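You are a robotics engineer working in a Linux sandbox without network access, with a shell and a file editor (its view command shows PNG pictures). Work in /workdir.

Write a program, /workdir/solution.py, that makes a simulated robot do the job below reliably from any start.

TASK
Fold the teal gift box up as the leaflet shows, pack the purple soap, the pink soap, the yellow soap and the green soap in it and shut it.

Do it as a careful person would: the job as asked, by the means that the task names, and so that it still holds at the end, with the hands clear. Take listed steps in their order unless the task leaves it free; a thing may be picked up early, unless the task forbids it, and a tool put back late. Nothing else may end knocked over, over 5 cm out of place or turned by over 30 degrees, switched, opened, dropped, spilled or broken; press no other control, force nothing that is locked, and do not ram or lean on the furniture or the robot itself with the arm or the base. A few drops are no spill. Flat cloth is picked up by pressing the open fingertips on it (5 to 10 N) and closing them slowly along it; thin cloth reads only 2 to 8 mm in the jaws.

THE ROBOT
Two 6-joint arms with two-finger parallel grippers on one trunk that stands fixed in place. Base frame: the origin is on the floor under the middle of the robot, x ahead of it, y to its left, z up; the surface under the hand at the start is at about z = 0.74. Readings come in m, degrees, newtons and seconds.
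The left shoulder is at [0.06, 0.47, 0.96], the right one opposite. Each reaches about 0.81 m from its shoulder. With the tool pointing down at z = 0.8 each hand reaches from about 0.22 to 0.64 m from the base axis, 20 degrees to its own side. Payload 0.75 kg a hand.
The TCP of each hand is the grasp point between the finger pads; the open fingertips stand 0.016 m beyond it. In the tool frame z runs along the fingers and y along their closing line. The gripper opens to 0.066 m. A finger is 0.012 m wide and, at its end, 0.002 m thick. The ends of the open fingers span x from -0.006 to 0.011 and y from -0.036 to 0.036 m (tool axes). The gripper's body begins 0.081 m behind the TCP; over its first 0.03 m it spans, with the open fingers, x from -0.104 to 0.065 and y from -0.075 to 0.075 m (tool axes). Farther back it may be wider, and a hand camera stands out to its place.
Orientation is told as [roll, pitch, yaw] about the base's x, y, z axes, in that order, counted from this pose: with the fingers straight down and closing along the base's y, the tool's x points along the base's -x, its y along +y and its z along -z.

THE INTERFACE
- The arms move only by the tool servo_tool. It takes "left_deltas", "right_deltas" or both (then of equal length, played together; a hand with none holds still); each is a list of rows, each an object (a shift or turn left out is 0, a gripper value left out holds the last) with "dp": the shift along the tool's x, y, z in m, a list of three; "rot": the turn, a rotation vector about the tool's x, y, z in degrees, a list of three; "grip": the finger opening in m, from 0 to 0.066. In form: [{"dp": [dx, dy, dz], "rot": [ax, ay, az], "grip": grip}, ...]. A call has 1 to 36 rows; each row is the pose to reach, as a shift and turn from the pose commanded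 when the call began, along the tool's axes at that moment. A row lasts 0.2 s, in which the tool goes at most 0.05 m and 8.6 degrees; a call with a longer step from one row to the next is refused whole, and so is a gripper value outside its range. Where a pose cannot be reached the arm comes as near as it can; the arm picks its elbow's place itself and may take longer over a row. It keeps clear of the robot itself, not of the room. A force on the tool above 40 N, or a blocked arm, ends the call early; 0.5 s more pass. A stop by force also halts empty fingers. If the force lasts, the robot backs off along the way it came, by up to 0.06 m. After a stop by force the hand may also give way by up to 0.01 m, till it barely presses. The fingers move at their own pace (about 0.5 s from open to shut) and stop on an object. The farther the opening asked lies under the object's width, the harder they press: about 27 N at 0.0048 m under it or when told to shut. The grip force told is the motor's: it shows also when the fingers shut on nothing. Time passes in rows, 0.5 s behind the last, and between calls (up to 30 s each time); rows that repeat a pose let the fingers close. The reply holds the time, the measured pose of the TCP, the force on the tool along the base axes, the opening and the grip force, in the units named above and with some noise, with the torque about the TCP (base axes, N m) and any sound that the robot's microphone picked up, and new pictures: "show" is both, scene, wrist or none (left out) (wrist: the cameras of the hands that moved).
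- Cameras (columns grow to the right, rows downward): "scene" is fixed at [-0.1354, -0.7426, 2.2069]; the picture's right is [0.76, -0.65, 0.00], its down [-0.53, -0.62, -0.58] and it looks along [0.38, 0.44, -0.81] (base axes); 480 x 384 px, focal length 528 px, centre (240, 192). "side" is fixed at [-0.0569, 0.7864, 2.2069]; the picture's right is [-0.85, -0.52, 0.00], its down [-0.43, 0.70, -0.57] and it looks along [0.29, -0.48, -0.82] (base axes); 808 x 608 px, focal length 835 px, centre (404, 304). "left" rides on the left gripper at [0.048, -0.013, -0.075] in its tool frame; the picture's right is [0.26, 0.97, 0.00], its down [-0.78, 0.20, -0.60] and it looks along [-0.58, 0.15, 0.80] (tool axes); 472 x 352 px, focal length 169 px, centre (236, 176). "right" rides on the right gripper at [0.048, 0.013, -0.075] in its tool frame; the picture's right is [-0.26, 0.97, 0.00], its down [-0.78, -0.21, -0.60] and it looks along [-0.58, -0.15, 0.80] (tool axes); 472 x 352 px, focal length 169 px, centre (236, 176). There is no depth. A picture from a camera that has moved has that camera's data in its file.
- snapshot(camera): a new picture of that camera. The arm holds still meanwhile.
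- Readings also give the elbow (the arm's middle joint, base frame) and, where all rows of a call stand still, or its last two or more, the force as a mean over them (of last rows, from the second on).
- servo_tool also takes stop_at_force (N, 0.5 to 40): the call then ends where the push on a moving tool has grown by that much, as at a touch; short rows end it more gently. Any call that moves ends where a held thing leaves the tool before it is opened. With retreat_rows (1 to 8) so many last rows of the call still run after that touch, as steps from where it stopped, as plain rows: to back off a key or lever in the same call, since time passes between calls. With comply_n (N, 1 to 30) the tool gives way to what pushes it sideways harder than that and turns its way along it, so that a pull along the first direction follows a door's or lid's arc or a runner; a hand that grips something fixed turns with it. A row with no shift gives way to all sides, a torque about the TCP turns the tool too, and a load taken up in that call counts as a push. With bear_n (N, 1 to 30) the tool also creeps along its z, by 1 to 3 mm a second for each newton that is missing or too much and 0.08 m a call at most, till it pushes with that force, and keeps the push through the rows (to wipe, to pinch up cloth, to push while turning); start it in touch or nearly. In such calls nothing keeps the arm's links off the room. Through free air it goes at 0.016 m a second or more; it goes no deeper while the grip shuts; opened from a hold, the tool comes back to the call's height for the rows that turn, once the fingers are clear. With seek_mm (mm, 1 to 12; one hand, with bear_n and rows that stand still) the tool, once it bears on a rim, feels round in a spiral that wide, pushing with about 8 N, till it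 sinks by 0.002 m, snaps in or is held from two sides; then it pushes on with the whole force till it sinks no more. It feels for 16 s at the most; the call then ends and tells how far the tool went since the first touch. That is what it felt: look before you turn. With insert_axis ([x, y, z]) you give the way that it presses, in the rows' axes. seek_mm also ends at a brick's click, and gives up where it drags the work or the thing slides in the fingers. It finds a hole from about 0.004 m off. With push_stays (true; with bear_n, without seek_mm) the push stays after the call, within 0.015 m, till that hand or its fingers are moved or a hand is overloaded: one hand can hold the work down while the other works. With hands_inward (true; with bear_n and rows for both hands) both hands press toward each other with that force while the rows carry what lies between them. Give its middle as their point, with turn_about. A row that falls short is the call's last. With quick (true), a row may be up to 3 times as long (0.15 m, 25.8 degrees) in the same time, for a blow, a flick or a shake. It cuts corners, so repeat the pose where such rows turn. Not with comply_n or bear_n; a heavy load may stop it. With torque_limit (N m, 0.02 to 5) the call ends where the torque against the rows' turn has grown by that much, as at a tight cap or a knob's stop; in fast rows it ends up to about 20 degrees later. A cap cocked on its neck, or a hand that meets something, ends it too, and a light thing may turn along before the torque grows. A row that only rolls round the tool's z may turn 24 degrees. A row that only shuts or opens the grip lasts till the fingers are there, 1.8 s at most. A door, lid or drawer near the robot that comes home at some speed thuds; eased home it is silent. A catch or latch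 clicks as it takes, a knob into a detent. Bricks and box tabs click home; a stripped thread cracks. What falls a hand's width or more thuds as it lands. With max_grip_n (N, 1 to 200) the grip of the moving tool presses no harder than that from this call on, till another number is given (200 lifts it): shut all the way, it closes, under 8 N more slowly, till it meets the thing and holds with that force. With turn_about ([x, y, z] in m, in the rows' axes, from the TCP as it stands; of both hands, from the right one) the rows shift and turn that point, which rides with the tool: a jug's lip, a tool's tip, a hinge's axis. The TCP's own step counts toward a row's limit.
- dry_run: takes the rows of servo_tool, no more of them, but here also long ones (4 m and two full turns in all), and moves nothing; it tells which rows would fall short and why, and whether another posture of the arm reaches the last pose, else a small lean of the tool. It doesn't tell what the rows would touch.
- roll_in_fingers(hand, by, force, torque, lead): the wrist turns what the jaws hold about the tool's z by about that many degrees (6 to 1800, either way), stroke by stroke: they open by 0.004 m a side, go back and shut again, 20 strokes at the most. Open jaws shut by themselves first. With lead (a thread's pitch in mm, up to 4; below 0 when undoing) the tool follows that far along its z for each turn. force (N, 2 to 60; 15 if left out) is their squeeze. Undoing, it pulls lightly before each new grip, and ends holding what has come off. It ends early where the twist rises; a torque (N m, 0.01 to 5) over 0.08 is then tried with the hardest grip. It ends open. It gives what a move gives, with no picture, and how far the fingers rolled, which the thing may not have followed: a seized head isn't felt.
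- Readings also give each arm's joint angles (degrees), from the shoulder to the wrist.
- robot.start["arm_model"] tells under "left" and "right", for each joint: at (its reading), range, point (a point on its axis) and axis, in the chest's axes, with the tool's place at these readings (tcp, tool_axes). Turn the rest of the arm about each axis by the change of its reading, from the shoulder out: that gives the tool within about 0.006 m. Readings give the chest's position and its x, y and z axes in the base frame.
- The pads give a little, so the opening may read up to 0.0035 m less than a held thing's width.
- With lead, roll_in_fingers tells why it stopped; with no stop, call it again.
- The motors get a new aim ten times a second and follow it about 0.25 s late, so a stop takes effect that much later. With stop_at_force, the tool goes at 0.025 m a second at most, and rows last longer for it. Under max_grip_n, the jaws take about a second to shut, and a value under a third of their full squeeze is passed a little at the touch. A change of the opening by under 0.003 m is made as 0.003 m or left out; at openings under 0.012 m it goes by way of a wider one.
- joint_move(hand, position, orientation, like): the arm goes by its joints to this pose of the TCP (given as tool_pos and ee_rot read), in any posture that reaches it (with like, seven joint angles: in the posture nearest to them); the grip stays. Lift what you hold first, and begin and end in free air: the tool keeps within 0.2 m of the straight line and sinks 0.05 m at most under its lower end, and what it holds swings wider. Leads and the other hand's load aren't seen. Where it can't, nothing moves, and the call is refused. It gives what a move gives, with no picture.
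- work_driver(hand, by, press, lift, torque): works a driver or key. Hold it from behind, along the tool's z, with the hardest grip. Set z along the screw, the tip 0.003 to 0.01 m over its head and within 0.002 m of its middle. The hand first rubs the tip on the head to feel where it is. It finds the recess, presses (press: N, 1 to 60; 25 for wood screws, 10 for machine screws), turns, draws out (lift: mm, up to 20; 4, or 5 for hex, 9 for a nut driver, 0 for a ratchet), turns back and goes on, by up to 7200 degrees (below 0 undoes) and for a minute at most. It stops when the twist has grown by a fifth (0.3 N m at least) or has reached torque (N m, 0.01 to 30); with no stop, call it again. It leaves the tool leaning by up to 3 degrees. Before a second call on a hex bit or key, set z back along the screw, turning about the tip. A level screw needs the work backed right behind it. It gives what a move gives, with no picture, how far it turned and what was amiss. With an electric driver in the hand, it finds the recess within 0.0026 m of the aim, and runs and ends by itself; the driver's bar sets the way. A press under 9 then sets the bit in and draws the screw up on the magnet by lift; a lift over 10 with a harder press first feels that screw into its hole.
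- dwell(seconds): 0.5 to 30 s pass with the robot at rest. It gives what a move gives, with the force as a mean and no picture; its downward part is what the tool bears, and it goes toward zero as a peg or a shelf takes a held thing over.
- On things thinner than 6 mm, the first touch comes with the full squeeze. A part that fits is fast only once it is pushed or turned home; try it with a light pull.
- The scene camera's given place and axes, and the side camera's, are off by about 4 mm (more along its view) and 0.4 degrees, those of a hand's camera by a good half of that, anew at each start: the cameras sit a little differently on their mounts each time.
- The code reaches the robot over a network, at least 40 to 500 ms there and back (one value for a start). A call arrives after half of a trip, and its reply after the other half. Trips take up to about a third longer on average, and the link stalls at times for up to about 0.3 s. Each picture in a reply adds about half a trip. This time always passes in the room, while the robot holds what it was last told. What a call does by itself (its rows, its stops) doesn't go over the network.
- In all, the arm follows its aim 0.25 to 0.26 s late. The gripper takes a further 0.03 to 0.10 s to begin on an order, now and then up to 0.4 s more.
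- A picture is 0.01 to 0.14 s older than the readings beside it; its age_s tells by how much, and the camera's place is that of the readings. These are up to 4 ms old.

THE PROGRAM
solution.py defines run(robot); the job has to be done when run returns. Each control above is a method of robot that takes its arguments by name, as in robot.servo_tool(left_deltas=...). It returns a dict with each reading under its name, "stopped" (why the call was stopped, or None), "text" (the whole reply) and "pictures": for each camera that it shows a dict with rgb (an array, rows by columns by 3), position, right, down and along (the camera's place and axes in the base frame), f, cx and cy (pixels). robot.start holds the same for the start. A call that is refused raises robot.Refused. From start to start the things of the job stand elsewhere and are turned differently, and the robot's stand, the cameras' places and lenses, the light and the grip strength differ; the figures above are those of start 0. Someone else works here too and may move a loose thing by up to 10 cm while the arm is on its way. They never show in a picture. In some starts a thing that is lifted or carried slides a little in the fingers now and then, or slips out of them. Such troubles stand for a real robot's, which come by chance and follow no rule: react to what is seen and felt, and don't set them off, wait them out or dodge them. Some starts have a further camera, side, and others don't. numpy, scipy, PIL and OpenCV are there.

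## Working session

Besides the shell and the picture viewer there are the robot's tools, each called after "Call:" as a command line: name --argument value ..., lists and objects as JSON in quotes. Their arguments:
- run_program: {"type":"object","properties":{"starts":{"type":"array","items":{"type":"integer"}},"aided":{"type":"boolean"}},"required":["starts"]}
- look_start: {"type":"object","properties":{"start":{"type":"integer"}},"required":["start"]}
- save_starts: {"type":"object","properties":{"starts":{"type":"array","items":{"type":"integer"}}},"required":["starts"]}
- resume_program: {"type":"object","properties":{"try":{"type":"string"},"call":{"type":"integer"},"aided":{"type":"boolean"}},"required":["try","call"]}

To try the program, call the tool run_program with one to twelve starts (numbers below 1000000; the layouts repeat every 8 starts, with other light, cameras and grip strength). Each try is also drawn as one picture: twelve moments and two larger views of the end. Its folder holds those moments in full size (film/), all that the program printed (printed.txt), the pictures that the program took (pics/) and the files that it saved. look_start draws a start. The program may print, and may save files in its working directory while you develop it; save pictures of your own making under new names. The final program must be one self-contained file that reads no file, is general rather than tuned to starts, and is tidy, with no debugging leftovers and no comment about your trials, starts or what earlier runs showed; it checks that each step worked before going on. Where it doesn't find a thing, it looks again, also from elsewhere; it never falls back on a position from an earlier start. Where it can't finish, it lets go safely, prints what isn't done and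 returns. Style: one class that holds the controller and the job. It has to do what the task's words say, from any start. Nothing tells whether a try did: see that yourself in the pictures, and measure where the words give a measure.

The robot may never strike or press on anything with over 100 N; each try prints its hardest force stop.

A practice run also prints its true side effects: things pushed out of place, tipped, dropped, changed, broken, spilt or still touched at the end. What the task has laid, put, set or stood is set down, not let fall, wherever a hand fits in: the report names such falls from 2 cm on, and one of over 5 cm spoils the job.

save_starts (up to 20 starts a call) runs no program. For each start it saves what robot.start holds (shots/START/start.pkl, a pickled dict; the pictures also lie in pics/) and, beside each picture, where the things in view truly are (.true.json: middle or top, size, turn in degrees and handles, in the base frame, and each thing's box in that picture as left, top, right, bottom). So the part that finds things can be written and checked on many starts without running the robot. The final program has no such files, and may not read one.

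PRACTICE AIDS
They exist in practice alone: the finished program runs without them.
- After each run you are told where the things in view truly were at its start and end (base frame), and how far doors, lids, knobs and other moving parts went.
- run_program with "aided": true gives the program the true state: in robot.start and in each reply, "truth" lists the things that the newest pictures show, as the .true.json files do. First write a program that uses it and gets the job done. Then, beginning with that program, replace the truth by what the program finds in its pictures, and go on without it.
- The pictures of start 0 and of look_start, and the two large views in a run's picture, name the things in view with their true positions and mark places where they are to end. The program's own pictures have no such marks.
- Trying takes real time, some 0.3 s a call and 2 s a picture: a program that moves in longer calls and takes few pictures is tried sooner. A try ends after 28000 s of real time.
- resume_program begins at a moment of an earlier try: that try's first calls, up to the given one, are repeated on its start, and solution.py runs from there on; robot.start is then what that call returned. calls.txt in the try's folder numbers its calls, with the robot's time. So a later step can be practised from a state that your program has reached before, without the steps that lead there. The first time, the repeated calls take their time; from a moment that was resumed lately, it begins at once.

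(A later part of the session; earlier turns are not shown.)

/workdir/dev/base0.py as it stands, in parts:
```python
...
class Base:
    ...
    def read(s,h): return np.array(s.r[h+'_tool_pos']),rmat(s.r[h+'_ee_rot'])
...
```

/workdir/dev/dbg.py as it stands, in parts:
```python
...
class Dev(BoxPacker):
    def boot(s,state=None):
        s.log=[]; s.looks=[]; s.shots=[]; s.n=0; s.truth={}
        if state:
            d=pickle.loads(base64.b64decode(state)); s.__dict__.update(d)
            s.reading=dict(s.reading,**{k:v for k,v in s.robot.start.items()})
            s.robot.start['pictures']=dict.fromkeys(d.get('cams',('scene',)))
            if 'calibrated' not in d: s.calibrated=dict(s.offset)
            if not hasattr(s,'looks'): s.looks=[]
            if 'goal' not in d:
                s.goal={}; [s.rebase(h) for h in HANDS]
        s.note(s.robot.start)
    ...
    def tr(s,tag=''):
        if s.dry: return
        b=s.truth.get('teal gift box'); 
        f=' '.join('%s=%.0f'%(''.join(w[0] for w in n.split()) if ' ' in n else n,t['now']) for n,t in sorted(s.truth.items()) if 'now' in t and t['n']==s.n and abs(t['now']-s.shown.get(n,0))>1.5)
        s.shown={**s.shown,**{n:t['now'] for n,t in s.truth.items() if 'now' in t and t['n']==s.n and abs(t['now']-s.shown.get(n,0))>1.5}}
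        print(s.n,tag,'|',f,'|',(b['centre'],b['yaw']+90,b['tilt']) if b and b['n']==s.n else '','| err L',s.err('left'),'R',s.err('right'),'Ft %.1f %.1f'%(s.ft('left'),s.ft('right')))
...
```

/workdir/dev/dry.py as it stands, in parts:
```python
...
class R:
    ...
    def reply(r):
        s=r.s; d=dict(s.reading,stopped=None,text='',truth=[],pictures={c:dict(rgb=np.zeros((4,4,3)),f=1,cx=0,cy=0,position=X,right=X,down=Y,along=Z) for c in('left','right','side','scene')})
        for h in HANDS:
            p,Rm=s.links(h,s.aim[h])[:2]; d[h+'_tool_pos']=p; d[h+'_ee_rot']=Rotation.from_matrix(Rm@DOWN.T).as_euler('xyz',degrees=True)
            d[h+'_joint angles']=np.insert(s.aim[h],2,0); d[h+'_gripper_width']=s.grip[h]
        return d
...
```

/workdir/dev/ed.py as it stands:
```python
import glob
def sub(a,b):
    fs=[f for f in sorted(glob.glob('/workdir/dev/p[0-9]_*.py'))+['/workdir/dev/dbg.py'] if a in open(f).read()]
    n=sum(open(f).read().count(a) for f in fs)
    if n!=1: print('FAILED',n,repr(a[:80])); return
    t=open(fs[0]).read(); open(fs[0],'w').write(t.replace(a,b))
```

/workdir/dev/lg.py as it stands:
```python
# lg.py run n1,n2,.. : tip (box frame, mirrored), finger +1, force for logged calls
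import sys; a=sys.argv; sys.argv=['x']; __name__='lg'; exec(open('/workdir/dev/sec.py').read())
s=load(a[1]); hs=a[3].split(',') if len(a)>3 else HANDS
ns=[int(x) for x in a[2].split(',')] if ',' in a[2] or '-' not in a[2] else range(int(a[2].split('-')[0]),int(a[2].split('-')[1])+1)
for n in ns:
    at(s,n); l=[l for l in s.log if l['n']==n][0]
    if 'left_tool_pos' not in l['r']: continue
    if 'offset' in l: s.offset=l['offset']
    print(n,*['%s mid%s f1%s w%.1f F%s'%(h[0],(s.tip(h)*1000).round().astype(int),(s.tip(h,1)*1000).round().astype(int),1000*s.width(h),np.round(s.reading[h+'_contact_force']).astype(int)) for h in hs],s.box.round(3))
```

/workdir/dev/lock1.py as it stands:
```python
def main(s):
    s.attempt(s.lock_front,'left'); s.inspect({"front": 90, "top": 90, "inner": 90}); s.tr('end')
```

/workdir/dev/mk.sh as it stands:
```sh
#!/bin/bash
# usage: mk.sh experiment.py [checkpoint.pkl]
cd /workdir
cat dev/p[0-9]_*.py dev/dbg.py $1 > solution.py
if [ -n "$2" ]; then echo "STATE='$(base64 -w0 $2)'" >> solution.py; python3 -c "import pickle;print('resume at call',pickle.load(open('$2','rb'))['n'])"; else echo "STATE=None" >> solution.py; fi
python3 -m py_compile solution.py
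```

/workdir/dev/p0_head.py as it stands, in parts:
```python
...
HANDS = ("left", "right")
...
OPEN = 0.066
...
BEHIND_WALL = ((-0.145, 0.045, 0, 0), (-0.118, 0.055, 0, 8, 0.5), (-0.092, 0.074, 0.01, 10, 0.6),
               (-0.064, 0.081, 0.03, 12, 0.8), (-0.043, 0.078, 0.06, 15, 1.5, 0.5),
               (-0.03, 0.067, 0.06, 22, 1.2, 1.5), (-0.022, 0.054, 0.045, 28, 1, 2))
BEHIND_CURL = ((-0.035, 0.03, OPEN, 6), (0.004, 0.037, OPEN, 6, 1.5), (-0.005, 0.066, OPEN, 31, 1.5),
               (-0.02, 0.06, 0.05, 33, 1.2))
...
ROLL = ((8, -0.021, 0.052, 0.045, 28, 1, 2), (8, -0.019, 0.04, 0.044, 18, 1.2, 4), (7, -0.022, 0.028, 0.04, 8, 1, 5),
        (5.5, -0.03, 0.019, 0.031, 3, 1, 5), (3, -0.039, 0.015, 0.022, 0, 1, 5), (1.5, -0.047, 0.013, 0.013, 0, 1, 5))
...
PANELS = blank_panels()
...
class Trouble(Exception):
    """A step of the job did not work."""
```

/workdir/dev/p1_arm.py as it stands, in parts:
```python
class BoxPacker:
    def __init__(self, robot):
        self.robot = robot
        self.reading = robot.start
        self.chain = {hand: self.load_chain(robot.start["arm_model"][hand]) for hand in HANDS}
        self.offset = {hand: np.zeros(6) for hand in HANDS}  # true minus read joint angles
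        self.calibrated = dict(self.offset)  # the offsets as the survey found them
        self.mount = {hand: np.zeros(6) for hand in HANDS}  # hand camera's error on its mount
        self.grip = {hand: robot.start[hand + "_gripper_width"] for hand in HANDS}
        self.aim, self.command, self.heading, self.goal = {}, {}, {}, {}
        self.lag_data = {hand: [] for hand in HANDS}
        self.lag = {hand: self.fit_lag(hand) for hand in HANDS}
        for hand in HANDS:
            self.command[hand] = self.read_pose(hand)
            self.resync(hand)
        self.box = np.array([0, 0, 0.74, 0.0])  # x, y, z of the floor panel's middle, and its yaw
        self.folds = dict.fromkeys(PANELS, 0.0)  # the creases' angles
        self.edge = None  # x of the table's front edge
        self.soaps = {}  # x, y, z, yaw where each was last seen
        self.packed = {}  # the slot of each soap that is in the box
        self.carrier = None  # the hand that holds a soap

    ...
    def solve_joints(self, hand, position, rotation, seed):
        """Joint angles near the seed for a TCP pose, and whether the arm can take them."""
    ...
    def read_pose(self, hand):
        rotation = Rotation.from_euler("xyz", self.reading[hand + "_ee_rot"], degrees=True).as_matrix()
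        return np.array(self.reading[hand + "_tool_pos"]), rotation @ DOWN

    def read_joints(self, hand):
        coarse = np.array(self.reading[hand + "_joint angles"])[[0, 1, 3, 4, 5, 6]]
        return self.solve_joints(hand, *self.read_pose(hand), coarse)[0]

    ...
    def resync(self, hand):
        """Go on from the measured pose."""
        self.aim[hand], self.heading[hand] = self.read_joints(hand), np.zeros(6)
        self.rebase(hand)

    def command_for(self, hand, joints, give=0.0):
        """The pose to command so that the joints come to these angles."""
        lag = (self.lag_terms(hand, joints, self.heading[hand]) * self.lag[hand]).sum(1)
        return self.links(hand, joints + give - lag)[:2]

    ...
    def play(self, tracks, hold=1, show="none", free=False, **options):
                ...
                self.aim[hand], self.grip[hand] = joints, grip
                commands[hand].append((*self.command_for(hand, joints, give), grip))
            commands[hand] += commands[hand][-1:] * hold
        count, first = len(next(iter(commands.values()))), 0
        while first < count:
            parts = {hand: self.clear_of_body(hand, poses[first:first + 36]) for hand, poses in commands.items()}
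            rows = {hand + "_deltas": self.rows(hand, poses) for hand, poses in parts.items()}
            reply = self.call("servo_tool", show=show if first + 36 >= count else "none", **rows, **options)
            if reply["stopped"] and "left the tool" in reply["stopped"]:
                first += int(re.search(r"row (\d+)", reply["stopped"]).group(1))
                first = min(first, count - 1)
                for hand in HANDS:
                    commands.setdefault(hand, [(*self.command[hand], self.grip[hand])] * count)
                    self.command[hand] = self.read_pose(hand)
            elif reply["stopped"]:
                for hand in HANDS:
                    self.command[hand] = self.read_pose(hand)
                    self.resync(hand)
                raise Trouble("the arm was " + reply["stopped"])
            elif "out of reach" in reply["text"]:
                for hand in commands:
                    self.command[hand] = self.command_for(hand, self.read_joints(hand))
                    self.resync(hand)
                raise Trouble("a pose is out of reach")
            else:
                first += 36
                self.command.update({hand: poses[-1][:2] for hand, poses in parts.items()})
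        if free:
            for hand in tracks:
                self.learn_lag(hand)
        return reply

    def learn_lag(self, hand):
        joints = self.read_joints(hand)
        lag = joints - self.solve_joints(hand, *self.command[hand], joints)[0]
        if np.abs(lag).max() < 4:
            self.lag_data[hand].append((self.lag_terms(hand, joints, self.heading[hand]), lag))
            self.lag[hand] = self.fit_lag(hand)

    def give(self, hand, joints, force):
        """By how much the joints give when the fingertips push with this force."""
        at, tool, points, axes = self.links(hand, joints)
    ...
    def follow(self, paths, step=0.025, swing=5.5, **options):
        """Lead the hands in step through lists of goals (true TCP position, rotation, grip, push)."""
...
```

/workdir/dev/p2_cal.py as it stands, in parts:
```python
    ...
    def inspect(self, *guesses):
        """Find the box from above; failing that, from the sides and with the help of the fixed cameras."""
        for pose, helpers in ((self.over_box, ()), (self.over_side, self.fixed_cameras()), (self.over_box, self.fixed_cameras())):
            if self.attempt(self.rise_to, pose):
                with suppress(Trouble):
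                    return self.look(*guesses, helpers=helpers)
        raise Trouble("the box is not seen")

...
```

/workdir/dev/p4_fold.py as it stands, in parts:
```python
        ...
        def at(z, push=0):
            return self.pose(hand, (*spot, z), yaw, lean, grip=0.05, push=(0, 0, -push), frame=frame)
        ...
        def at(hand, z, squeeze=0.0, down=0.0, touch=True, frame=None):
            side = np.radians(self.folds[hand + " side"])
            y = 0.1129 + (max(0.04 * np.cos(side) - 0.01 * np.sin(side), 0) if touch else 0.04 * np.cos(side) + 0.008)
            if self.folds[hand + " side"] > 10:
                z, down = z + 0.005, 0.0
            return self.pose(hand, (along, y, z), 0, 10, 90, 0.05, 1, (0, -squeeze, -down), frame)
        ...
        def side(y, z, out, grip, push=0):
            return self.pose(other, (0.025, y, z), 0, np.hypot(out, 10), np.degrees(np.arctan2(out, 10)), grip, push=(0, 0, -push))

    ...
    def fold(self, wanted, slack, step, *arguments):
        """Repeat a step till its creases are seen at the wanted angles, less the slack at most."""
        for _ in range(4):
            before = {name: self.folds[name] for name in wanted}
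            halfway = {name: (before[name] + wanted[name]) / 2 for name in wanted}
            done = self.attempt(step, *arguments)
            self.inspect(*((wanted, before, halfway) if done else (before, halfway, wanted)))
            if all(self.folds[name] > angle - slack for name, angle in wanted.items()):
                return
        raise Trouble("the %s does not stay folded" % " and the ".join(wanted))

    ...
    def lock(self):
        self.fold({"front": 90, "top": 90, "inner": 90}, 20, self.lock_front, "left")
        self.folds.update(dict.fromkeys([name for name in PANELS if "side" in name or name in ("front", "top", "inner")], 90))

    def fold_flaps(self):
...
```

Call:
resume_program --try "067_start7" --call 176 --aided true

```text
start 7: the program ran to its end; ended at 832 s after 204 calls; force stops 0; side effects: none; picture: runs/073_start7/film.png
truly, at the start (base frame, m): teal gift box middle [0.402, -0.002, 0.741], turned -84.0 degrees; purple soap middle [0.443, 0.202, 0.749], turned -75.0 degrees; teal gift box inside top [0.404, -0.002, 0.743], turned -84.0 degrees; pink soap middle [0.613, 0.293, 0.749], turned -123.0 degrees; yellow soap middle [0.379, -0.273, 0.749], turned -95.0 degrees; green soap middle [0.563, -0.224, 0.749], turned -65.0 degrees; teal gift box right front ear middle [0.335, -0.142, 0.741], turned to 0.0 degrees (shut 90.0, open 0.0); teal gift box right side middle [0.416, -0.133, 0.741], turned to 0.0 degrees (shut 90.0, open 0.0); teal gift box left side middle [0.388, 0.13, 0.741], turned to 0.0 degrees (shut 90.0, open 0.0); teal gift box front wall middle [0.323, -0.01, 0.741], turned to -0.0 degrees (shut 90.0, open 0.0); teal gift box wall top middle [0.299, -0.013, 0.741], turned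 to -0.0 degrees (shut 90.0, open 0.0); teal gift box inner wall middle [0.276, -0.015, 0.741], turned to -0.0 degrees (shut 90.0, open 0.0); teal gift box left front ear middle [0.307, 0.121, 0.741], turned to 0.0 degrees (shut 90.0, open 0.0); teal gift box left back ear middle [0.467, 0.137, 0.741], turned to 0.0 degrees (shut 90.0, open 0.0); teal gift box right back ear middle [0.494, -0.125, 0.741], turned to 0.0 degrees (shut 90.0, open 0.0); teal gift box back wall middle [0.481, 0.006, 0.741], turned to -0.0 degrees (shut 90.0, open 0.0)
truly, at the end (base frame, m): teal gift box middle [0.418, 0.013, 0.742], turned -95.0 degrees; purple soap middle [0.433, 0.253, 0.749], turned -90.0 degrees; teal gift box inside top [0.42, 0.013, 0.743], turned -95.0 degrees; pink soap middle [0.613, 0.293, 0.749], turned -123.0 degrees; yellow soap middle [0.379, -0.273, 0.749], turned -95.0 degrees; green soap middle [0.555, -0.244, 0.749], turned -90.0 degrees; teal gift box left front ear middle [0.368, 0.109, 0.768], turned to 84.7 degrees (shut 90.0, open 0.0); teal gift box left side middle [0.428, 0.129, 0.761], turned to 74.5 degrees (shut 90.0, open 0.0); teal gift box right side middle [0.409, -0.103, 0.762], turned to 78.2 degrees (shut 90.0, open 0.0); teal gift box right front ear middle [0.353, -0.073, 0.767], turned to 84.0 degrees (shut 90.0, open 0.0); teal gift box right back ear middle [0.468, -0.085, 0.766], turned to 85.1 degrees (shut 90.0, open 0.0); teal gift box left back ear middle [0.484, 0.102, 0.767], turned to 84.4 degrees (shut 90.0, open 0.0); teal gift box inner wall middle [0.337, 0.019, 0.8], turned to 36.2 degrees (shut 90.0, open 0.0); teal gift box wall top middle [0.333, 0.02, 0.777], turned to 16.9 degrees (shut 90.0, open 0.0); teal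 gift box front wall middle [0.347, 0.018, 0.758], turned to 52.4 degrees (shut 90.0, open 0.0); teal gift box right lid wing middle [0.564, -0.121, 0.742], turned to 1.3 degrees (shut 90.0, open 0.0)
truly, parts that move: teal gift box right front ear turns from 90 (shut) to 0 (open) degrees: 0 at the start, 0 to 141.8 on the way, 84 at the end; teal gift box right side turns from 90 (shut) to 0 (open) degrees: 0 at the start, -0.1 to 131.7 on the way, 78.2 at the end; teal gift box left side turns from 90 (shut) to 0 (open) degrees: 0 at the start, -0.1 to 130.9 on the way, 74.5 at the end; teal gift box front wall turns from 90 (shut) to 0 (open) degrees: -0 at the start, -3.2 to 92.4 on the way, 52.4 at the end; teal gift box wall top turns from 90 (shut) to 0 (open) degrees: -0 at the start, -0 to 51.9 on the way, 16.9 at the end; teal gift box inner wall turns from 90 (shut) to 0 (open) degrees: -0 at the start, -0 to 123.2 on the way, 36.2 at the end; teal gift box left front ear turns from 90 (shut) to 0 (open) degrees: 0 at the start, 0 to 143.6 on the way, 84.7 at the end; teal gift box left back ear turns from 90 (shut) to 0 (open) degrees: 0 at the start, -0.3 to 144.1 on the way, 84.4 at the end
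lock front: the left hand holds 19.5 mm
lock front: the left hand holds 5.0 mm
lock front: the left hand holds 4.4 mm
lock front: the left hand holds 4.0 mm
Trouble the front and the top and the inner does not stay folded
SUMMARY done 3 calls 380 back=-0 front=52 inner=36 lbe=84 lfe=85 ls=74 lw=0 lid=0 rbe=85 rfe=84 rs=78 rw=1 top=17 tuck=0
```

```bash
cd /workdir; cut -c1-150 runs/073_start7/out.txt
```

```text
179 app:shift_box a0.94 n242 mv [ 3 -1  0] err [ 2.7 -0.2 -0.1] 
186 ins:shift_box a0.96 n519 mv [-3  3  0] err [-0.6 -0.5  0.1] 
189 app:roll_front a0.97 n339 mv [ 2 -1  0] err [ 1.  -1.   0.4] 
  > 194 every row is in reach
197 roll | front=92 inner=27 lfe=100 rfe=108 rs=82 top=43 | ([0.393, 0.007, 0.741], -1.0, 0) | err L [1 0 4] R [2 1 3] Ft 0.8 0.4
198 roll | inner=56 lfe=98 ls=79 rfe=104 top=38 | ([0.393, 0.007, 0.741], -1.0, 0) | err L [ 0 -2  6] R [2 1 3] Ft 1.4 0.3
199 roll | inner=85 lfe=94 rfe=97 top=31 | ([0.393, 0.007, 0.741], -1.0, 0) | err L [ 4 -4  8] R [2 1 3] Ft 1.0 -0.1
200 roll | front=90 inner=98 lfe=92 ls=82 rfe=91 top=33 | ([0.393, 0.007, 0.741], -1.0, 0) | err L [ 8 -4 11] R [2 1 3] Ft 0.2 -0.1
201 roll | inner=107 lfe=89 rfe=89 rs=86 top=36 | ([0.393, 0.007, 0.741], -1.0, 0) | err L [10 -2  9] R [2 2 3] Ft -0.0 -0.2
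202 roll | inner=114 ls=85 rs=88 top=40 | ([0.393, 0.007, 0.741], -1.0, 0) | err L [10 -1  9] R [3 2 3] Ft -0.6 -0.2
203 squeezed | inner=123 ls=87 top=52 | ([0.393, 0.007, 0.741], -1.0, 0) | err L [ 6 -2  6] R [3 2 3] Ft -0.0 -0.2
210 ins:main a0.95 n690 mv [12 42 -3] err [-0.8 -0.6 -0.2] front=44~2(52.1) top=75~2(24.2) inner=19~3(66.4)
210 end | front=52 inner=66 lfe=85 ls=78 rfe=84 rs=78 top=24 | ([0.403, 0.048, 0.742], -2.0, 0) | err L [0 0 0] R [-1  0  0] Ft 0.2 0.4
== ck curl call 210 t 491.3
213 app:shift_box a0.97 n249 mv [ 2 -2  1] err [ 1.  -2.5  0.6] 
220 ins:shift_box a0.96 n666 mv [0 3 0] err [ 0.3  1.3 -0.4] 
223 app:roll_front a0.98 n416 mv [ 1 -3  1] err [ 1.1 -1.8  0.3] 
230 roll | front=70 inner=79 lfe=87 rs=82 | ([0.395, 0.005, 0.742], -1.0, 0) | err L [ 2  3 -3] R [2 1 2] Ft 0.5 0.3
231 roll | lfe=85 | ([0.395, 0.005, 0.741], -1.0, 0) | err L [ 1  2 -3] R [2 1 2] Ft 0.9 0.2
232 roll | front=74 inner=88 lfe=90 ls=81 rfe=86 top=22 | ([0.395, 0.005, 0.741], -1.0, 0) | err L [3 0 2] R [2 1 1] Ft 0.6 -0.2
233 roll | inner=99 lfe=88 ls=84 rs=84 top=16 | ([0.395, 0.005, 0.741], -1.0, 0) | err L [ 4 -1  7] R [2 1 1] Ft 0.4 -0.1
234 roll | inner=103 ls=86 rs=86 | ([0.395, 0.005, 0.741], -1.0, 0) | err L [ 9 -1  7] R [2 1 1] Ft -0.1 -0.2
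235 roll | front=75 inner=105 rfe=88 rs=88 | ([0.395, 0.005, 0.741], -1.0, 0) | err L [13 -1  7] R [2 1 1] Ft -0.8 -0.2
237 roll | front=62 inner=67 lfe=85 ls=78 rfe=84 rs=83 top=21 | ([0.395, 0.006, 0.745], -1.0, 2) | err L [ 0  4 -7] R [2 2 1] Ft 0.4 0.5
238 roll | front=65 inner=70 | ([0.395, 0.006, 0.743], -1.0, 1) | err L [-2  4 -4] R [2 2 1] Ft 1.2 0.4
  > 239 stopped in row 5 (left hand): the held thing left the tool; the commanded pose is now the measured one
240 roll | inner=66 top=18 | ([0.395, 0.006, 0.742], -1.0, 0) | err L [-3  3 -5] R [2 2 1] Ft 0.8 -0.0
241 roll | front=63 inner=74 | ([0.395, 0.006, 0.741], -1.0, 0) | err L [-4  1  0] R [2 2 1] Ft 1.2 -0.1
242 roll | front=57 inner=77 rs=86 top=25 | ([0.395, 0.006, 0.741], -1.0, 0) | err L [-5  1  0] R [2 2 1] Ft 1.3 -0.0
243 roll | front=50 inner=79 top=29 | ([0.395, 0.006, 0.741], -1.0, 0) | err L [-5  1 -1] R [2 2 1] Ft 0.9 -0.1
245 roll | front=62 inner=63 rs=83 top=18 | ([0.394, 0.005, 0.745], -1.0, 2) | err L [-1  4 -7] R [2 1 1] Ft 0.4 0.6
246 roll | front=65 rs=82 | ([0.395, 0.005, 0.741], -1.0, 0) | err L [-2  4 -6] R [2 1 1] Ft 0.9 0.6
247 roll |  | ([0.395, 0.005, 0.741], -1.0, 0) | err L [-2  3 -4] R [2 1 1] Ft 0.6 -0.0
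248 roll | inner=61 rs=84 | ([0.395, 0.005, 0.741], -1.0, 0) | err L [-5  1 -3] R [2 0 1] Ft 1.1 -0.1
  > 249 stopped in row 3 (left hand): the held thing left the tool; the commanded pose is now the measured one
250 roll | front=61 inner=51 rs=86 | ([0.398, 0.004, 0.741], -2.0, 0) | err L [-4  2 -4] R [3 0 1] Ft 1.2 -0.4
251 roll | front=58 lfe=83 rfe=86 top=22 | ([0.399, 0.004, 0.741], -2.0, 0) | err L [-4  2 -4] R [4 0 1] Ft 0.7 -0.6
lock front: the left hand holds 19.5 mm
259 ins:fold a0.95 n719 mv [ 9  7 -3] err [ 0.5 -0.2 -0.4] front=41~2(52.2) top=75~3(22.0) inner=7~2(52.0)
262 app:roll_front a0.99 n450 mv [ 0 -1  1] err [ 0.8 -1.6  0.3] 
  > 269 stopped in row 4 (left hand): the held thing left the tool; the commanded pose is now the measured one
270 roll | front=61 inner=77 lfe=85 rfe=84 rs=83 | ([0.406, 0.007, 0.743], -4.0, 1) | err L [-1  4 -4] R [ 1 -2 -1] Ft 0.7 0.1
271 roll | front=66 inner=80 lfe=87 top=24 | ([0.407, 0.007, 0.741], -4.0, 0) | err L [ 0  2 -1] R [ 1 -2 -1] Ft 1.1 0.1
272 roll | front=75 inner=83 lfe=99 rfe=87 top=23 | ([0.407, 0.007, 0.741], -4.0, 0) | err L [5 0 6] R [ 1 -2 -1] Ft 0.2 -0.2
273 roll | front=71 inner=100 lfe=93 ls=86 rs=85 top=17 | ([0.407, 0.007, 0.741], -4.0, 0) | err L [ 5 -1  8] R [ 2 -2 -1] Ft 0.2 -0.3
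274 roll | inner=103 ls=88 rs=87 | ([0.407, 0.007, 0.741], -4.0, 0) | err L [ 9 -1 10] R [ 2 -2 -1] Ft -0.2 -0.4
275 roll |  | ([0.407, 0.007, 0.741], -4.0, 0) | err L [12 -1 11] R [ 2 -2 -1] Ft -1.0 -0.4
277 roll | front=64 inner=66 lfe=85 ls=78 rfe=84 rs=83 | ([0.405, 0.008, 0.744], -3.0, 1) | err L [-1  3 -5] R [ 2 -1 -1] Ft 0.5 0.3
278 roll | top=20 | ([0.406, 0.008, 0.742], -3.0, 0) | err L [-2  3 -5] R [ 2  0 -1] Ft 0.9 0.3
279 roll |  | ([0.406, 0.008, 0.741], -3.0, 0) | err L [-2  3 -5] R [ 2 -1 -1] Ft 0.8 -0.3
280 roll | inner=71 | ([0.406, 0.008, 0.741], -3.0, 0) | err L [-4  1 -2] R [ 2 -1 -1] Ft 1.0 -0.2
281 roll | front=57 inner=75 rs=86 top=24 | ([0.407, 0.007, 0.741], -4.0, 0) | err L [-3  1 -1] R [ 2 -2 -1] Ft 1.0 -0.4
282 roll | front=50 inner=77 rs=88 top=29 | ([0.407, 0.007, 0.741], -4.0, 0) | err L [-4  1 -2] R [ 3 -2 -1] Ft 0.7 -0.4
284 roll | front=60 inner=64 rs=84 top=18 | ([0.406, 0.007, 0.746], -3.0, 2) | err L [ 0  4 -5] R [ 2 -1 -1] Ft 0.2 0.1
285 roll | front=64 rs=82 | ([0.406, 0.008, 0.741], -3.0, 0) | err L [-1  4 -5] R [ 2 -1 -1] Ft 0.9 0.1
286 roll | front=63 | ([0.406, 0.007, 0.741], -3.0, 0) | err L [-3  3 -5] R [ 2 -1 -1] Ft 0.8 -0.3
287 roll | rs=84 | ([0.407, 0.007, 0.741], -3.0, 0) | err L [-4  2 -4] R [ 2 -1 -1] Ft 0.9 -0.2
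  > 288 stopped in row 3 (left hand): the held thing left the tool; the commanded pose is now the measured one
289 roll | inner=51 rfe=86 rs=87 | ([0.408, 0.007, 0.742], -4.0, 0) | err L [-4  1 -4] R [ 3 -1 -1] Ft 1.1 -0.3
  > 290 stopped in row 3 (left hand): the held thing left the tool; the commanded pose is now the measured one
291 roll | front=67 inner=39 top=15 | ([0.408, 0.007, 0.741], -4.0, 0) | err L [-1  2 -4] R [ 4 -1 -1] Ft 0.5 -0.4
lock front: the left hand holds 5.0 mm
299 ins:fold a0.96 n666 mv [15 12 -3] err [0.8 1.1 0.3] front=47~1(52.5) top=59~2(18.1) inner=88~9(42.7)
302 app:shift_box a0.97 n247 mv [ 1 -1  0] err [ 1.8 -0.4  0.1] 
309 ins:shift_box a0.94 n649 mv [-2  1 -1] err [-1.  -0.1 -0.2] 
312 app:roll_front a0.98 n410 mv [ 1 -2  1] err [ 0.3 -2.1  0.6] 
  > 319 stopped in row 4 (left hand): the held thing left the tool; the commanded pose is now the measured one
320 roll | front=61 inner=52 rfe=84 rs=83 top=19 | ([0.394, 0.002, 0.744], -2.0, 1) | err L [-1  3 -4] R [ 1 -1 -1] Ft 0.9 0.1
321 roll |  | ([0.395, 0.002, 0.741], -2.0, 0) | err L [-1  3 -4] R [ 2 -1 -1] Ft 1.2 0.1
322 roll |  | ([0.395, 0.002, 0.741], -2.0, 0) | err L [-2  3 -6] R [ 2 -1 -1] Ft 1.0 -0.4
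323 roll | front=65 | ([0.395, 0.002, 0.741], -2.0, 0) | err L [-3  2 -4] R [ 2 -1 -1] Ft 1.0 -0.5
324 roll | inner=46 rfe=87 rs=87 | ([0.396, 0.002, 0.741], -2.0, 0) | err L [-3  2 -4] R [ 2 -1 -1] Ft 1.2 -0.4
325 roll | front=68 inner=36 top=15 | ([0.396, 0.002, 0.741], -2.0, 0) | err L [-1  1 -3] R [ 2 -1 -1] Ft 0.7 -0.5
327 roll | front=60 inner=40 rfe=85 rs=85 top=17 | ([0.394, 0.002, 0.747], -1.0, 3) | err L [ 0  4 -6] R [ 2 -1 -1] Ft 0.2 0.1
328 roll | rs=83 | ([0.394, 0.002, 0.743], -2.0, 1) | err L [-2  5 -5] R [ 2 -1 -1] Ft 0.8 0.1
329 roll | front=63 | ([0.394, 0.002, 0.741], -2.0, 0) | err L [-3  4 -6] R [ 2 -1 -1] Ft 0.9 -0.2
330 roll | front=66 | ([0.395, 0.002, 0.741], -2.0, 0) | err L [-3  3 -5] R [ 2 -1 -1] Ft 1.0 -0.4
331 roll | rfe=87 rs=87 | ([0.395, 0.002, 0.741], -2.0, 0) | err L [-3  2 -5] R [ 3 -1 -1] Ft 1.1 -0.4
332 roll | front=70 inner=36 top=15 | ([0.395, 0.002, 0.741], -2.0, 0) | err L [-1  1 -4] R [ 3 -1 -1] Ft 0.7 -0.4
333 squeezed | front=78 inner=22 rfe=88 rs=88 top=9 | ([0.394, 0.002, 0.741], -2.0, 0) | err L [ 1  1 -3] R [ 3 -1 -1] Ft 0.3 -0.3
lock front: the left hand holds 4.4 mm
343 ins:fold a0.96 n658 mv [15  2 -2] err [-0.9 -0.1 -0.7] front=50~1(52.4) top=59~2(16.9) inner=99~9(37.3)
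346 app:roll_front a0.98 n373 mv [ 1 -2  1] err [ 0.2 -2.   0.4] 
353 roll | front=66 inner=38 ls=76 rfe=85 rs=83 top=17 | ([0.409, 0.004, 0.744], -2.0, 1) | err L [-1  3 -3] R [1 0 0] Ft 0.9 0.5
354 roll | front=64 | ([0.41, 0.004, 0.741], -2.0, 0) | err L [-2  4 -5] R [1 0 0] Ft 1.0 0.5
355 roll | front=62 | ([0.41, 0.004, 0.741], -3.0, 0) | err L [-4  2 -5] R [2 0 0] Ft 1.1 -0.0
356 roll | front=66 | ([0.41, 0.004, 0.741], -3.0, 0) | err L [-4  2 -5] R [2 0 0] Ft 1.1 -0.1
357 roll | front=68 rfe=87 rs=86 | ([0.41, 0.004, 0.741], -3.0, 0) | err L [-3  2 -5] R [2 1 0] Ft 1.0 -0.2
358 roll | front=70 inner=35 rs=88 top=15 | ([0.411, 0.004, 0.741], -3.0, 0) | err L [-1  1 -4] R [2 1 0] Ft 0.6 -0.2
360 roll | front=61 inner=36 rfe=85 rs=84 top=16 | ([0.41, 0.004, 0.747], -2.0, 3) | err L [ 1  3 -4] R [2 0 0] Ft 0.4 0.2
361 roll | rs=82 | ([0.411, 0.004, 0.742], -3.0, 0) | err L [-1  4 -5] R [2 0 0] Ft 0.9 0.2
362 roll | front=64 | ([0.411, 0.004, 0.741], -3.0, 0) | err L [-3  2 -5] R [2 0 0] Ft 0.9 -0.2
363 roll | rs=84 | ([0.411, 0.004, 0.741], -3.0, 0) | err L [-3  2 -5] R [2 0 0] Ft 1.2 -0.2
364 roll | front=68 rfe=87 rs=86 | ([0.411, 0.004, 0.741], -3.0, 0) | err L [-2  1 -5] R [3 0 0] Ft 1.1 -0.3
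365 roll | front=70 inner=32 rs=88 | ([0.411, 0.004, 0.741], -3.0, 0) | err L [-1  1 -4] R [3 0 0] Ft 0.5 -0.2
367 roll | front=60 inner=36 rfe=85 rs=85 | ([0.41, 0.003, 0.748], -2.0, 3) | err L [ 1  3 -5] R [2 0 0] Ft 0.2 0.3
368 roll | rs=83 | ([0.41, 0.003, 0.743], -2.0, 1) | err L [-1  3 -5] R [2 0 0] Ft 1.2 0.2
369 roll | front=64 | ([0.411, 0.003, 0.741], -3.0, 0) | err L [-3  2 -5] R [3 0 0] Ft 1.2 -0.2
370 roll | front=66 | ([0.411, 0.003, 0.741], -3.0, 0) | err L [-3  2 -4] R [3 0 0] Ft 1.0 -0.3
371 roll | front=68 rfe=87 rs=86 | ([0.411, 0.003, 0.741], -3.0, 0) | err L [-2  2 -4] R [3 0 0] Ft 1.0 -0.2
372 roll | front=70 inner=34 top=14 | ([0.411, 0.003, 0.741], -3.0, 0) | err L [-1  1 -3] R [3 0 0] Ft 0.6 -0.3
lock front: the left hand holds 4.0 mm
380 ins:fold a0.95 n677 mv [15 10 -5] err [ 2.8 -0.2 -0.8] front=40~1(52.4) top=62~3(16.9) inner=105~7(36.2)
Trouble the front and the top and the inner does not stay folded
SUMMARY done 3 calls 380 back=-0 front=52 inner=36 lbe=84 lfe=85 ls=74 lw=0 lid=0 rbe=85 rfe=84 rs=78 rw=1 top=17 tuck=0
```

```bash
cd /workdir; python3 dev/lg.py 073_start7 226-236 left;  python3 dev/sec.py 073_start7 227,228,229,230,232,235 0 -0.05 3400
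```

```text
226 l mid[ -4 165 169] f1[ 28 165 169] w63.8 F[ 6 -3 -3] [ 0.384 -0.     0.742  0.619]
227 l mid[ -4 165 169] f1[ 28 165 169] w63.8 F[ 5 -3 -3] [ 0.384 -0.     0.742  0.619]
228 l mid[-65  50  28] f1[-33  51  31] w63.8 F[ 2 -3  5] [ 0.384 -0.     0.742  0.619]
229 l mid[-42  52  43] f1[-21  55  56] w49.8 F[-1 -2  2] [ 0.389  0.002  0.742 -1.209]
230 l mid[-45  51  38] f1[-24  53  49] w46.6 F[-5  6  3] [ 0.389  0.002  0.742 -1.411]
231 l mid[-45  50  30] f1[-24  52  37] w44.5 F[-7  8  6] [ 0.389  0.002  0.742 -1.411]
232 l mid[-45  49  27] f1[-24  50  30] w42.0 F[-8  8 10] [ 0.389  0.002  0.742 -1.411]
233 l mid[-47  48  24] f1[-27  49  25] w39.9 F[-8  9 15] [ 0.389  0.002  0.742 -1.411]
234 l mid[-46  48  22] f1[-27  49  22] w38.9 F[-7  9 15] [ 0.389  0.002  0.742 -1.411]
235 l mid[-46  48  20] f1[-27  49  20] w38.0 F[ 7 -5 11] [ 0.389  0.002  0.742 -1.411]
236 l mid[-46  48  20] f1[-27  49  20] w38.0 F[ 5 -4 12] [ 0.389  0.002  0.742 -1.411]
```

View /tmp/v.png

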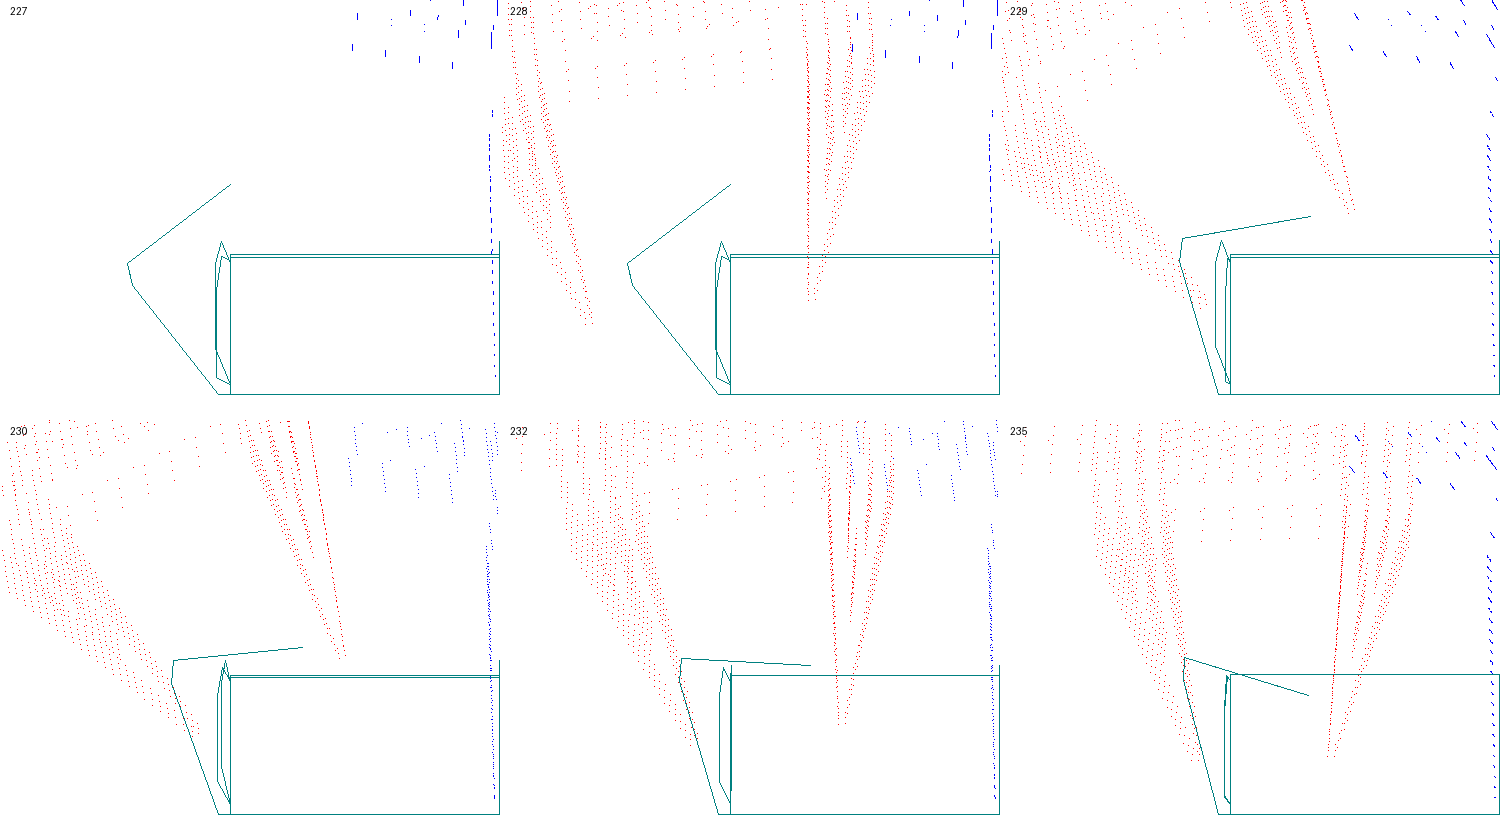

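```bash
cd /workdir/dev; python3 - <<'E'
from ed import sub
sub('''BEHIND_CURL = ((-0.035, 0.03, OPEN, 6), (0.004, 0.037, OPEN, 6, 1.5), (-0.005, 0.066, OPEN, 31, 1.5),
               (-0.02, 0.06, 0.05, 33, 1.2))''','''BEHIND_CURL = ((-0.035, 0.03, OPEN, 6), (0.008, 0.037, OPEN, 6, 1.5), (0.002, 0.066, OPEN, 31, 1.5),
               (-0.022, 0.06, 0.04, 33, 1.5))''')
sub('''        entry = BEHIND_CURL if self.folds["top"] + self.folds["inner"] > 45 else BEHIND_WALL
''','''        curled = self.folds["top"] + self.folds["inner"] > 45
        entry = BEHIND_CURL if curled else BEHIND_WALL
''')
sub('''        for _ in range(3):
            for out, *goal in ROLL:
                self.follow({hand: [at(*goal)], other: [side(0.112, 0.005, out, 0, 12)]}, step=0.003, swing=3)
''','''        for tight in (0.004 * curled, 0.004):
            for out, x, z, grip, *rest in ROLL:
                self.follow({hand: [at(x - tight, z, grip - 2 * tight, *rest)], other: [side(0.112, 0.005, out, 0, 12)]},
                            step=0.003, swing=3)
''')
E
cd ..; dev/mk.sh dev/lock1.py runs/073_start7/ck_curl.pkl
```

```text
resume at call 210
```

Call:
resume_program --try "073_start7" --call 210 --aided true

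```text
start 7: the program ran to its end; ended at 512 s after 11 calls; force stops 1, the hardest at 40 N; side effects: none; picture: runs/074_start7/film.png
truly, at the start (base frame, m): teal gift box middle [0.402, -0.002, 0.741], turned -84.0 degrees; purple soap middle [0.443, 0.202, 0.749], turned -75.0 degrees; teal gift box inside top [0.404, -0.002, 0.743], turned -84.0 degrees; pink soap middle [0.613, 0.293, 0.749], turned -123.0 degrees; yellow soap middle [0.379, -0.273, 0.749], turned -95.0 degrees; green soap middle [0.563, -0.224, 0.749], turned -65.0 degrees; teal gift box right front ear middle [0.335, -0.142, 0.741], turned to 0.0 degrees (shut 90.0, open 0.0); teal gift box right side middle [0.416, -0.133, 0.741], turned to 0.0 degrees (shut 90.0, open 0.0); teal gift box left side middle [0.388, 0.13, 0.741], turned to 0.0 degrees (shut 90.0, open 0.0); teal gift box front wall middle [0.323, -0.01, 0.741], turned to -0.0 degrees (shut 90.0, open 0.0); teal gift box wall top middle [0.299, -0.013, 0.741], turned to -0.0 degrees (shut 90.0, open 0.0); teal gift box inner wall middle [0.276, -0.015, 0.741], turned to -0.0 degrees (shut 90.0, open 0.0); teal gift box left front ear middle [0.307, 0.121, 0.741], turned to 0.0 degrees (shut 90.0, open 0.0); teal gift box left back ear middle [0.467, 0.137, 0.741], turned to 0.0 degrees (shut 90.0, open 0.0); teal gift box right back ear middle [0.494, -0.125, 0.741], turned to 0.0 degrees (shut 90.0, open 0.0); teal gift box back wall middle [0.481, 0.006, 0.741], turned to -0.0 degrees (shut 90.0, open 0.0)
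truly, at the end (base frame, m): teal gift box middle [0.403, 0.048, 0.742], turned -92.0 degrees; purple soap middle [0.433, 0.253, 0.749], turned -90.0 degrees; teal gift box inside top [0.405, 0.048, 0.743], turned -92.0 degrees; pink soap middle [0.613, 0.293, 0.749], turned -123.0 degrees; yellow soap middle [0.379, -0.273, 0.749], turned -95.0 degrees; green soap middle [0.555, -0.244, 0.749], turned -90.0 degrees; teal gift box left front ear middle [0.349, 0.141, 0.767], turned to 84.8 degrees (shut 90.0, open 0.0); teal gift box left side middle [0.408, 0.164, 0.762], turned to 77.6 degrees (shut 90.0, open 0.0); teal gift box left back ear middle [0.465, 0.139, 0.766], turned to 84.7 degrees (shut 90.0, open 0.0); teal gift box right side middle [0.398, -0.069, 0.761], turned to 74.0 degrees (shut 90.0, open 0.0); teal gift box inner wall middle [0.333, 0.051, 0.793], turned to 66.4 degrees (shut 90.0, open 0.0); teal gift box right front ear middle [0.341, -0.042, 0.768], turned to 84.0 degrees (shut 90.0, open 0.0); teal gift box wall top middle [0.318, 0.052, 0.777], turned to 24.2 degrees (shut 90.0, open 0.0); teal gift box right back ear middle [0.457, -0.049, 0.767], turned to 85.2 degrees (shut 90.0, open 0.0); teal gift box front wall middle [0.331, 0.051, 0.758], turned to 52.1 degrees (shut 90.0, open 0.0); teal gift box back wall middle [0.483, 0.045, 0.742], turned to 0.1 degrees (shut 90.0, open 0.0)
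truly, parts that move: teal gift box right front ear turns from 90 (shut) to 0 (open) degrees: 0 at the start, 0 to 110.1 on the way, 84 at the end; teal gift box right side turns from 90 (shut) to 0 (open) degrees: 0 at the start, 0 to 87.9 on the way, 74 at the end; teal gift box left side turns from 90 (shut) to 0 (open) degrees: 0 at the start, 0 to 86.8 on the way, 77.6 at the end; teal gift box front wall turns from 90 (shut) to 0 (open) degrees: -0 at the start, -0 to 92.4 on the way, 52.1 at the end; teal gift box wall top turns from 90 (shut) to 0 (open) degrees: -0 at the start, -0 to 51.9 on the way, 24.2 at the end; teal gift box inner wall turns from 90 (shut) to 0 (open) degrees: -0 at the start, -0 to 123.2 on the way, 66.4 at the end; teal gift box left front ear turns from 90 (shut) to 0 (open) degrees: 0 at the start, 0 to 100.4 on the way, 84.8 at the end; teal gift box left back ear turns from 90 (shut) to 0 (open) degrees: 0 at the start, 0 to 85 on the way, 84.7 at the end
lock front: the arm was stopped in row 6 (right hand): the force on the tool passed its limit at 40 N (the readings are from after the stop); the comm
SUMMARY done 3 calls 221 back=0 front=52 inner=66 lbe=85 lfe=85 ls=78 lw=0 lid=-0 rbe=85 rfe=84 rs=74 rw=2 top=24 tuck=0
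```

```bash
cd /workdir; cut -c1-150 runs/074_start7/out.txt
```

```text
213 app:shift_box a0.96 n259 mv [3 0 0] err [ 2.1 -0.7  0.2] 
  > 214 stopped in row 6 (right hand): the force on the tool passed its limit at 40 N (the readings are from after the stop); the commanded pose is no
lock front: the arm was stopped in row 6 (right hand): the force on the tool passed its limit at 40 N (the readings are from after the stop); the comm
221 ins:main a0.96 n666 mv [-2  1  0] err [ 0.5 -0.1 -0.4] front=39~2(52.1) top=68~3(24.2) inner=99~9(66.4)
221 end | rs=74 | ([0.403, 0.048, 0.742], -2.0, 0) | err L [ 0 -2  9] R [0 0 0] Ft 0.5 0.2
SUMMARY done 3 calls 221 back=0 front=52 inner=66 lbe=85 lfe=85 ls=78 lw=0 lid=-0 rbe=85 rfe=84 rs=74 rw=2 top=24 tuck=0
```

```bash
cd /workdir/dev; python3 - <<'E'
from ed import sub
sub('''            if reply["stopped"] and "left the tool" in reply["stopped"]:
                first += int(re.search(r"row (\\d+)", reply["stopped"]).group(1))
                first = min(first, count - 1)
                for hand in HANDS:
                    commands.setdefault(hand, [(*self.command[hand], self.grip[hand])] * count)
                    self.command[hand] = self.read_pose(hand)
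            elif reply["stopped"]:
                for hand in HANDS:
                    self.command[hand] = self.read_pose(hand)
                    self.resync(hand)
                raise Trouble("the arm was " + reply["stopped"])
            elif "out of reach" in reply["text"]:
                for hand in commands:
                    self.command[hand] = self.command_for(hand, self.read_joints(hand))
                    self.resync(hand)
                raise Trouble("a pose is out of reach")
            else:
                first += 36
                self.command.update({hand: poses[-1][:2] for hand, poses in parts.items()})
''','''            if not reply["stopped"] and "out of reach" not in reply["text"]:
                first += 36
                self.command.update({hand: poses[-1][:2] for hand, poses in parts.items()})
                continue
            for hand in HANDS if reply["stopped"] else list(commands):
                commands.setdefault(hand, [(*self.command[hand], self.grip[hand])] * count)
                self.command[hand] = self.read_pose(hand)
                self.adrift.add(hand)
            if "left the tool" not in str(reply["stopped"]):
                for hand in commands:
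                    self.resync(hand)
                raise Trouble("the arm was " + (reply["stopped"] or "led out of reach"))
            first = min(first + int(re.search(r"row (\\d+)", reply["stopped"]).group(1)), count - 1)
''')
sub('''    def learn_lag(self, hand):
        joints = self.read_joints(hand)
        lag = joints - self.solve_joints(hand, *self.command[hand], joints)[0]
        if np.abs(lag).max() < 4:
''','''    def learn_lag(self, hand):
        """Learn from a hand at rest in free air how it trails its command; after a stop, where that command is."""
        joints = self.read_joints(hand)
        lag = joints - self.solve_joints(hand, *self.command[hand], joints)[0]
        if hand in self.adrift:
            self.command[hand] = self.command_for(hand, joints)
            self.adrift.remove(hand)
        elif np.abs(lag).max() < 4:
''')
sub('''        self.lag_data = {hand''','''        self.adrift = set()  # the hands whose commanded pose is known only roughly
        self.lag_data = {hand''')
sub('''        self.fold({"front": 90, "top": 90, "inner": 90}, 20, self.lock_front, "left")
        self.folds.update(dict.fromkeys([name for name in PANELS if "side" in name or name in ("front", "top", "inner")], 90))
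''','''        square = dict.fromkeys(("front", "top", "inner", "left side", "right side"), 90)
        self.fold(square, 20, self.lock_front, "left")
        self.folds.update(square)
''')
sub('''        raise Trouble("the %s does not stay folded" % " and the ".join(wanted))''','''        raise Trouble("the fold does not hold (%s)" % ", ".join(wanted))''')
s=open('dbg.py').read()
s=s.replace("            if not hasattr(s,'looks')","            if not hasattr(s,'adrift'): s.adrift=set()\n            if not hasattr(s,'looks')")
open('dbg.py','w').write(s)
E
cd ..; cat > dev/lock3.py <<'E'
def main(s):
    s.folds['right side']=78; s.lock(); s.tr('end'); s.inspect(); s.tr('end')
E
dev/mk.sh dev/lock3.py runs/073_start7/ck_curl.pkl
```

```text
resume at call 210
```

Call:
resume_program --try "073_start7" --call 210 --aided true

```text
start 7: the program ran to its end; ended at 608 s after 52 calls; force stops 0; side effects: none; picture: runs/075_start7/film.png
truly, at the start (base frame, m): teal gift box middle [0.402, -0.002, 0.741], turned -84.0 degrees; purple soap middle [0.443, 0.202, 0.749], turned -75.0 degrees; teal gift box inside top [0.404, -0.002, 0.743], turned -84.0 degrees; pink soap middle [0.613, 0.293, 0.749], turned -123.0 degrees; yellow soap middle [0.379, -0.273, 0.749], turned -95.0 degrees; green soap middle [0.563, -0.224, 0.749], turned -65.0 degrees; teal gift box right front ear middle [0.335, -0.142, 0.741], turned to 0.0 degrees (shut 90.0, open 0.0); teal gift box right side middle [0.416, -0.133, 0.741], turned to 0.0 degrees (shut 90.0, open 0.0); teal gift box left side middle [0.388, 0.13, 0.741], turned to 0.0 degrees (shut 90.0, open 0.0); teal gift box front wall middle [0.323, -0.01, 0.741], turned to -0.0 degrees (shut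 90.0, open 0.0); teal gift box wall top middle [0.299, -0.013, 0.741], turned to -0.0 degrees (shut 90.0, open 0.0); teal gift box inner wall middle [0.276, -0.015, 0.741], turned to -0.0 degrees (shut 90.0, open 0.0); teal gift box left front ear middle [0.307, 0.121, 0.741], turned to 0.0 degrees (shut 90.0, open 0.0); teal gift box left back ear middle [0.467, 0.137, 0.741], turned to 0.0 degrees (shut 90.0, open 0.0); teal gift box right back ear middle [0.494, -0.125, 0.741], turned to 0.0 degrees (shut 90.0, open 0.0); teal gift box back wall middle [0.481, 0.006, 0.741], turned to -0.0 degrees (shut 90.0, open 0.0)
truly, at the end (base frame, m): teal gift box middle [0.392, 0.006, 0.742], turned -89.0 degrees; purple soap middle [0.433, 0.253, 0.749], turned -90.0 degrees; teal gift box inside top [0.393, 0.006, 0.743], turned -89.0 degrees; pink soap middle [0.613, 0.293, 0.749], turned -123.0 degrees; yellow soap middle [0.379, -0.273, 0.749], turned -95.0 degrees; green soap middle [0.555, -0.244, 0.749], turned -90.0 degrees; teal gift box left side middle [0.39, 0.117, 0.762], turned to 89.7 degrees (shut 90.0, open 0.0); teal gift box right side middle [0.393, -0.106, 0.762], turned to 89.7 degrees (shut 90.0, open 0.0); teal gift box left back ear middle [0.448, 0.095, 0.762], turned to 84.6 degrees (shut 90.0, open 0.0); teal gift box right back ear middle [0.451, -0.082, 0.762], turned to 85.2 degrees (shut 90.0, open 0.0); teal gift box wall top middle [0.335, 0.005, 0.782], turned to 92.2 degrees (shut 90.0, open 0.0); teal gift box inner wall middle [0.339, 0.005, 0.762], turned to 86.8 degrees (shut 90.0, open 0.0); teal gift box front wall middle [0.332, 0.005, 0.762], turned to 89.3 degrees (shut 90.0, open 0.0); teal gift box left lid wing middle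 [0.546, 0.13, 0.742], turned to 0.4 degrees (shut 90.0, open 0.0); teal gift box right lid wing middle [0.55, -0.113, 0.742], turned to 1.3 degrees (shut 90.0, open 0.0); teal gift box back wall middle [0.471, 0.007, 0.742], turned to -0.0 degrees (shut 90.0, open 0.0)
truly, parts that move: teal gift box right front ear turns from 90 (shut) to 0 (open) degrees: 0 at the start, 0 to 90 on the way, 90 at the end; teal gift box right side turns from 90 (shut) to 0 (open) degrees: 0 at the start, 0 to 90.7 on the way, 89.7 at the end; teal gift box left side turns from 90 (shut) to 0 (open) degrees: 0 at the start, 0 to 89.7 on the way, 89.7 at the end; teal gift box front wall turns from 90 (shut) to 0 (open) degrees: -0 at the start, -0 to 90.7 on the way, 89.3 at the end; teal gift box wall top turns from 90 (shut) to 0 (open) degrees: -0 at the start, -0 to 94 on the way, 92.2 at the end; teal gift box inner wall turns from 90 (shut) to 0 (open) degrees: -0 at the start, -0 to 125.7 on the way, 86.8 at the end; teal gift box left front ear turns from 90 (shut) to 0 (open) degrees: 0 at the start, 0 to 90.1 on the way, 89.5 at the end; teal gift box left back ear turns from 90 (shut) to 0 (open) degrees: 0 at the start, 0 to 84.7 on the way, 84.6 at the end
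SUMMARY done 3 calls 262 back=0 front=89 inner=87 lbe=85 lfe=90 ls=90 lw=0 lid=-0 rbe=85 rfe=90 rs=90 rw=1 top=92 tuck=0
```

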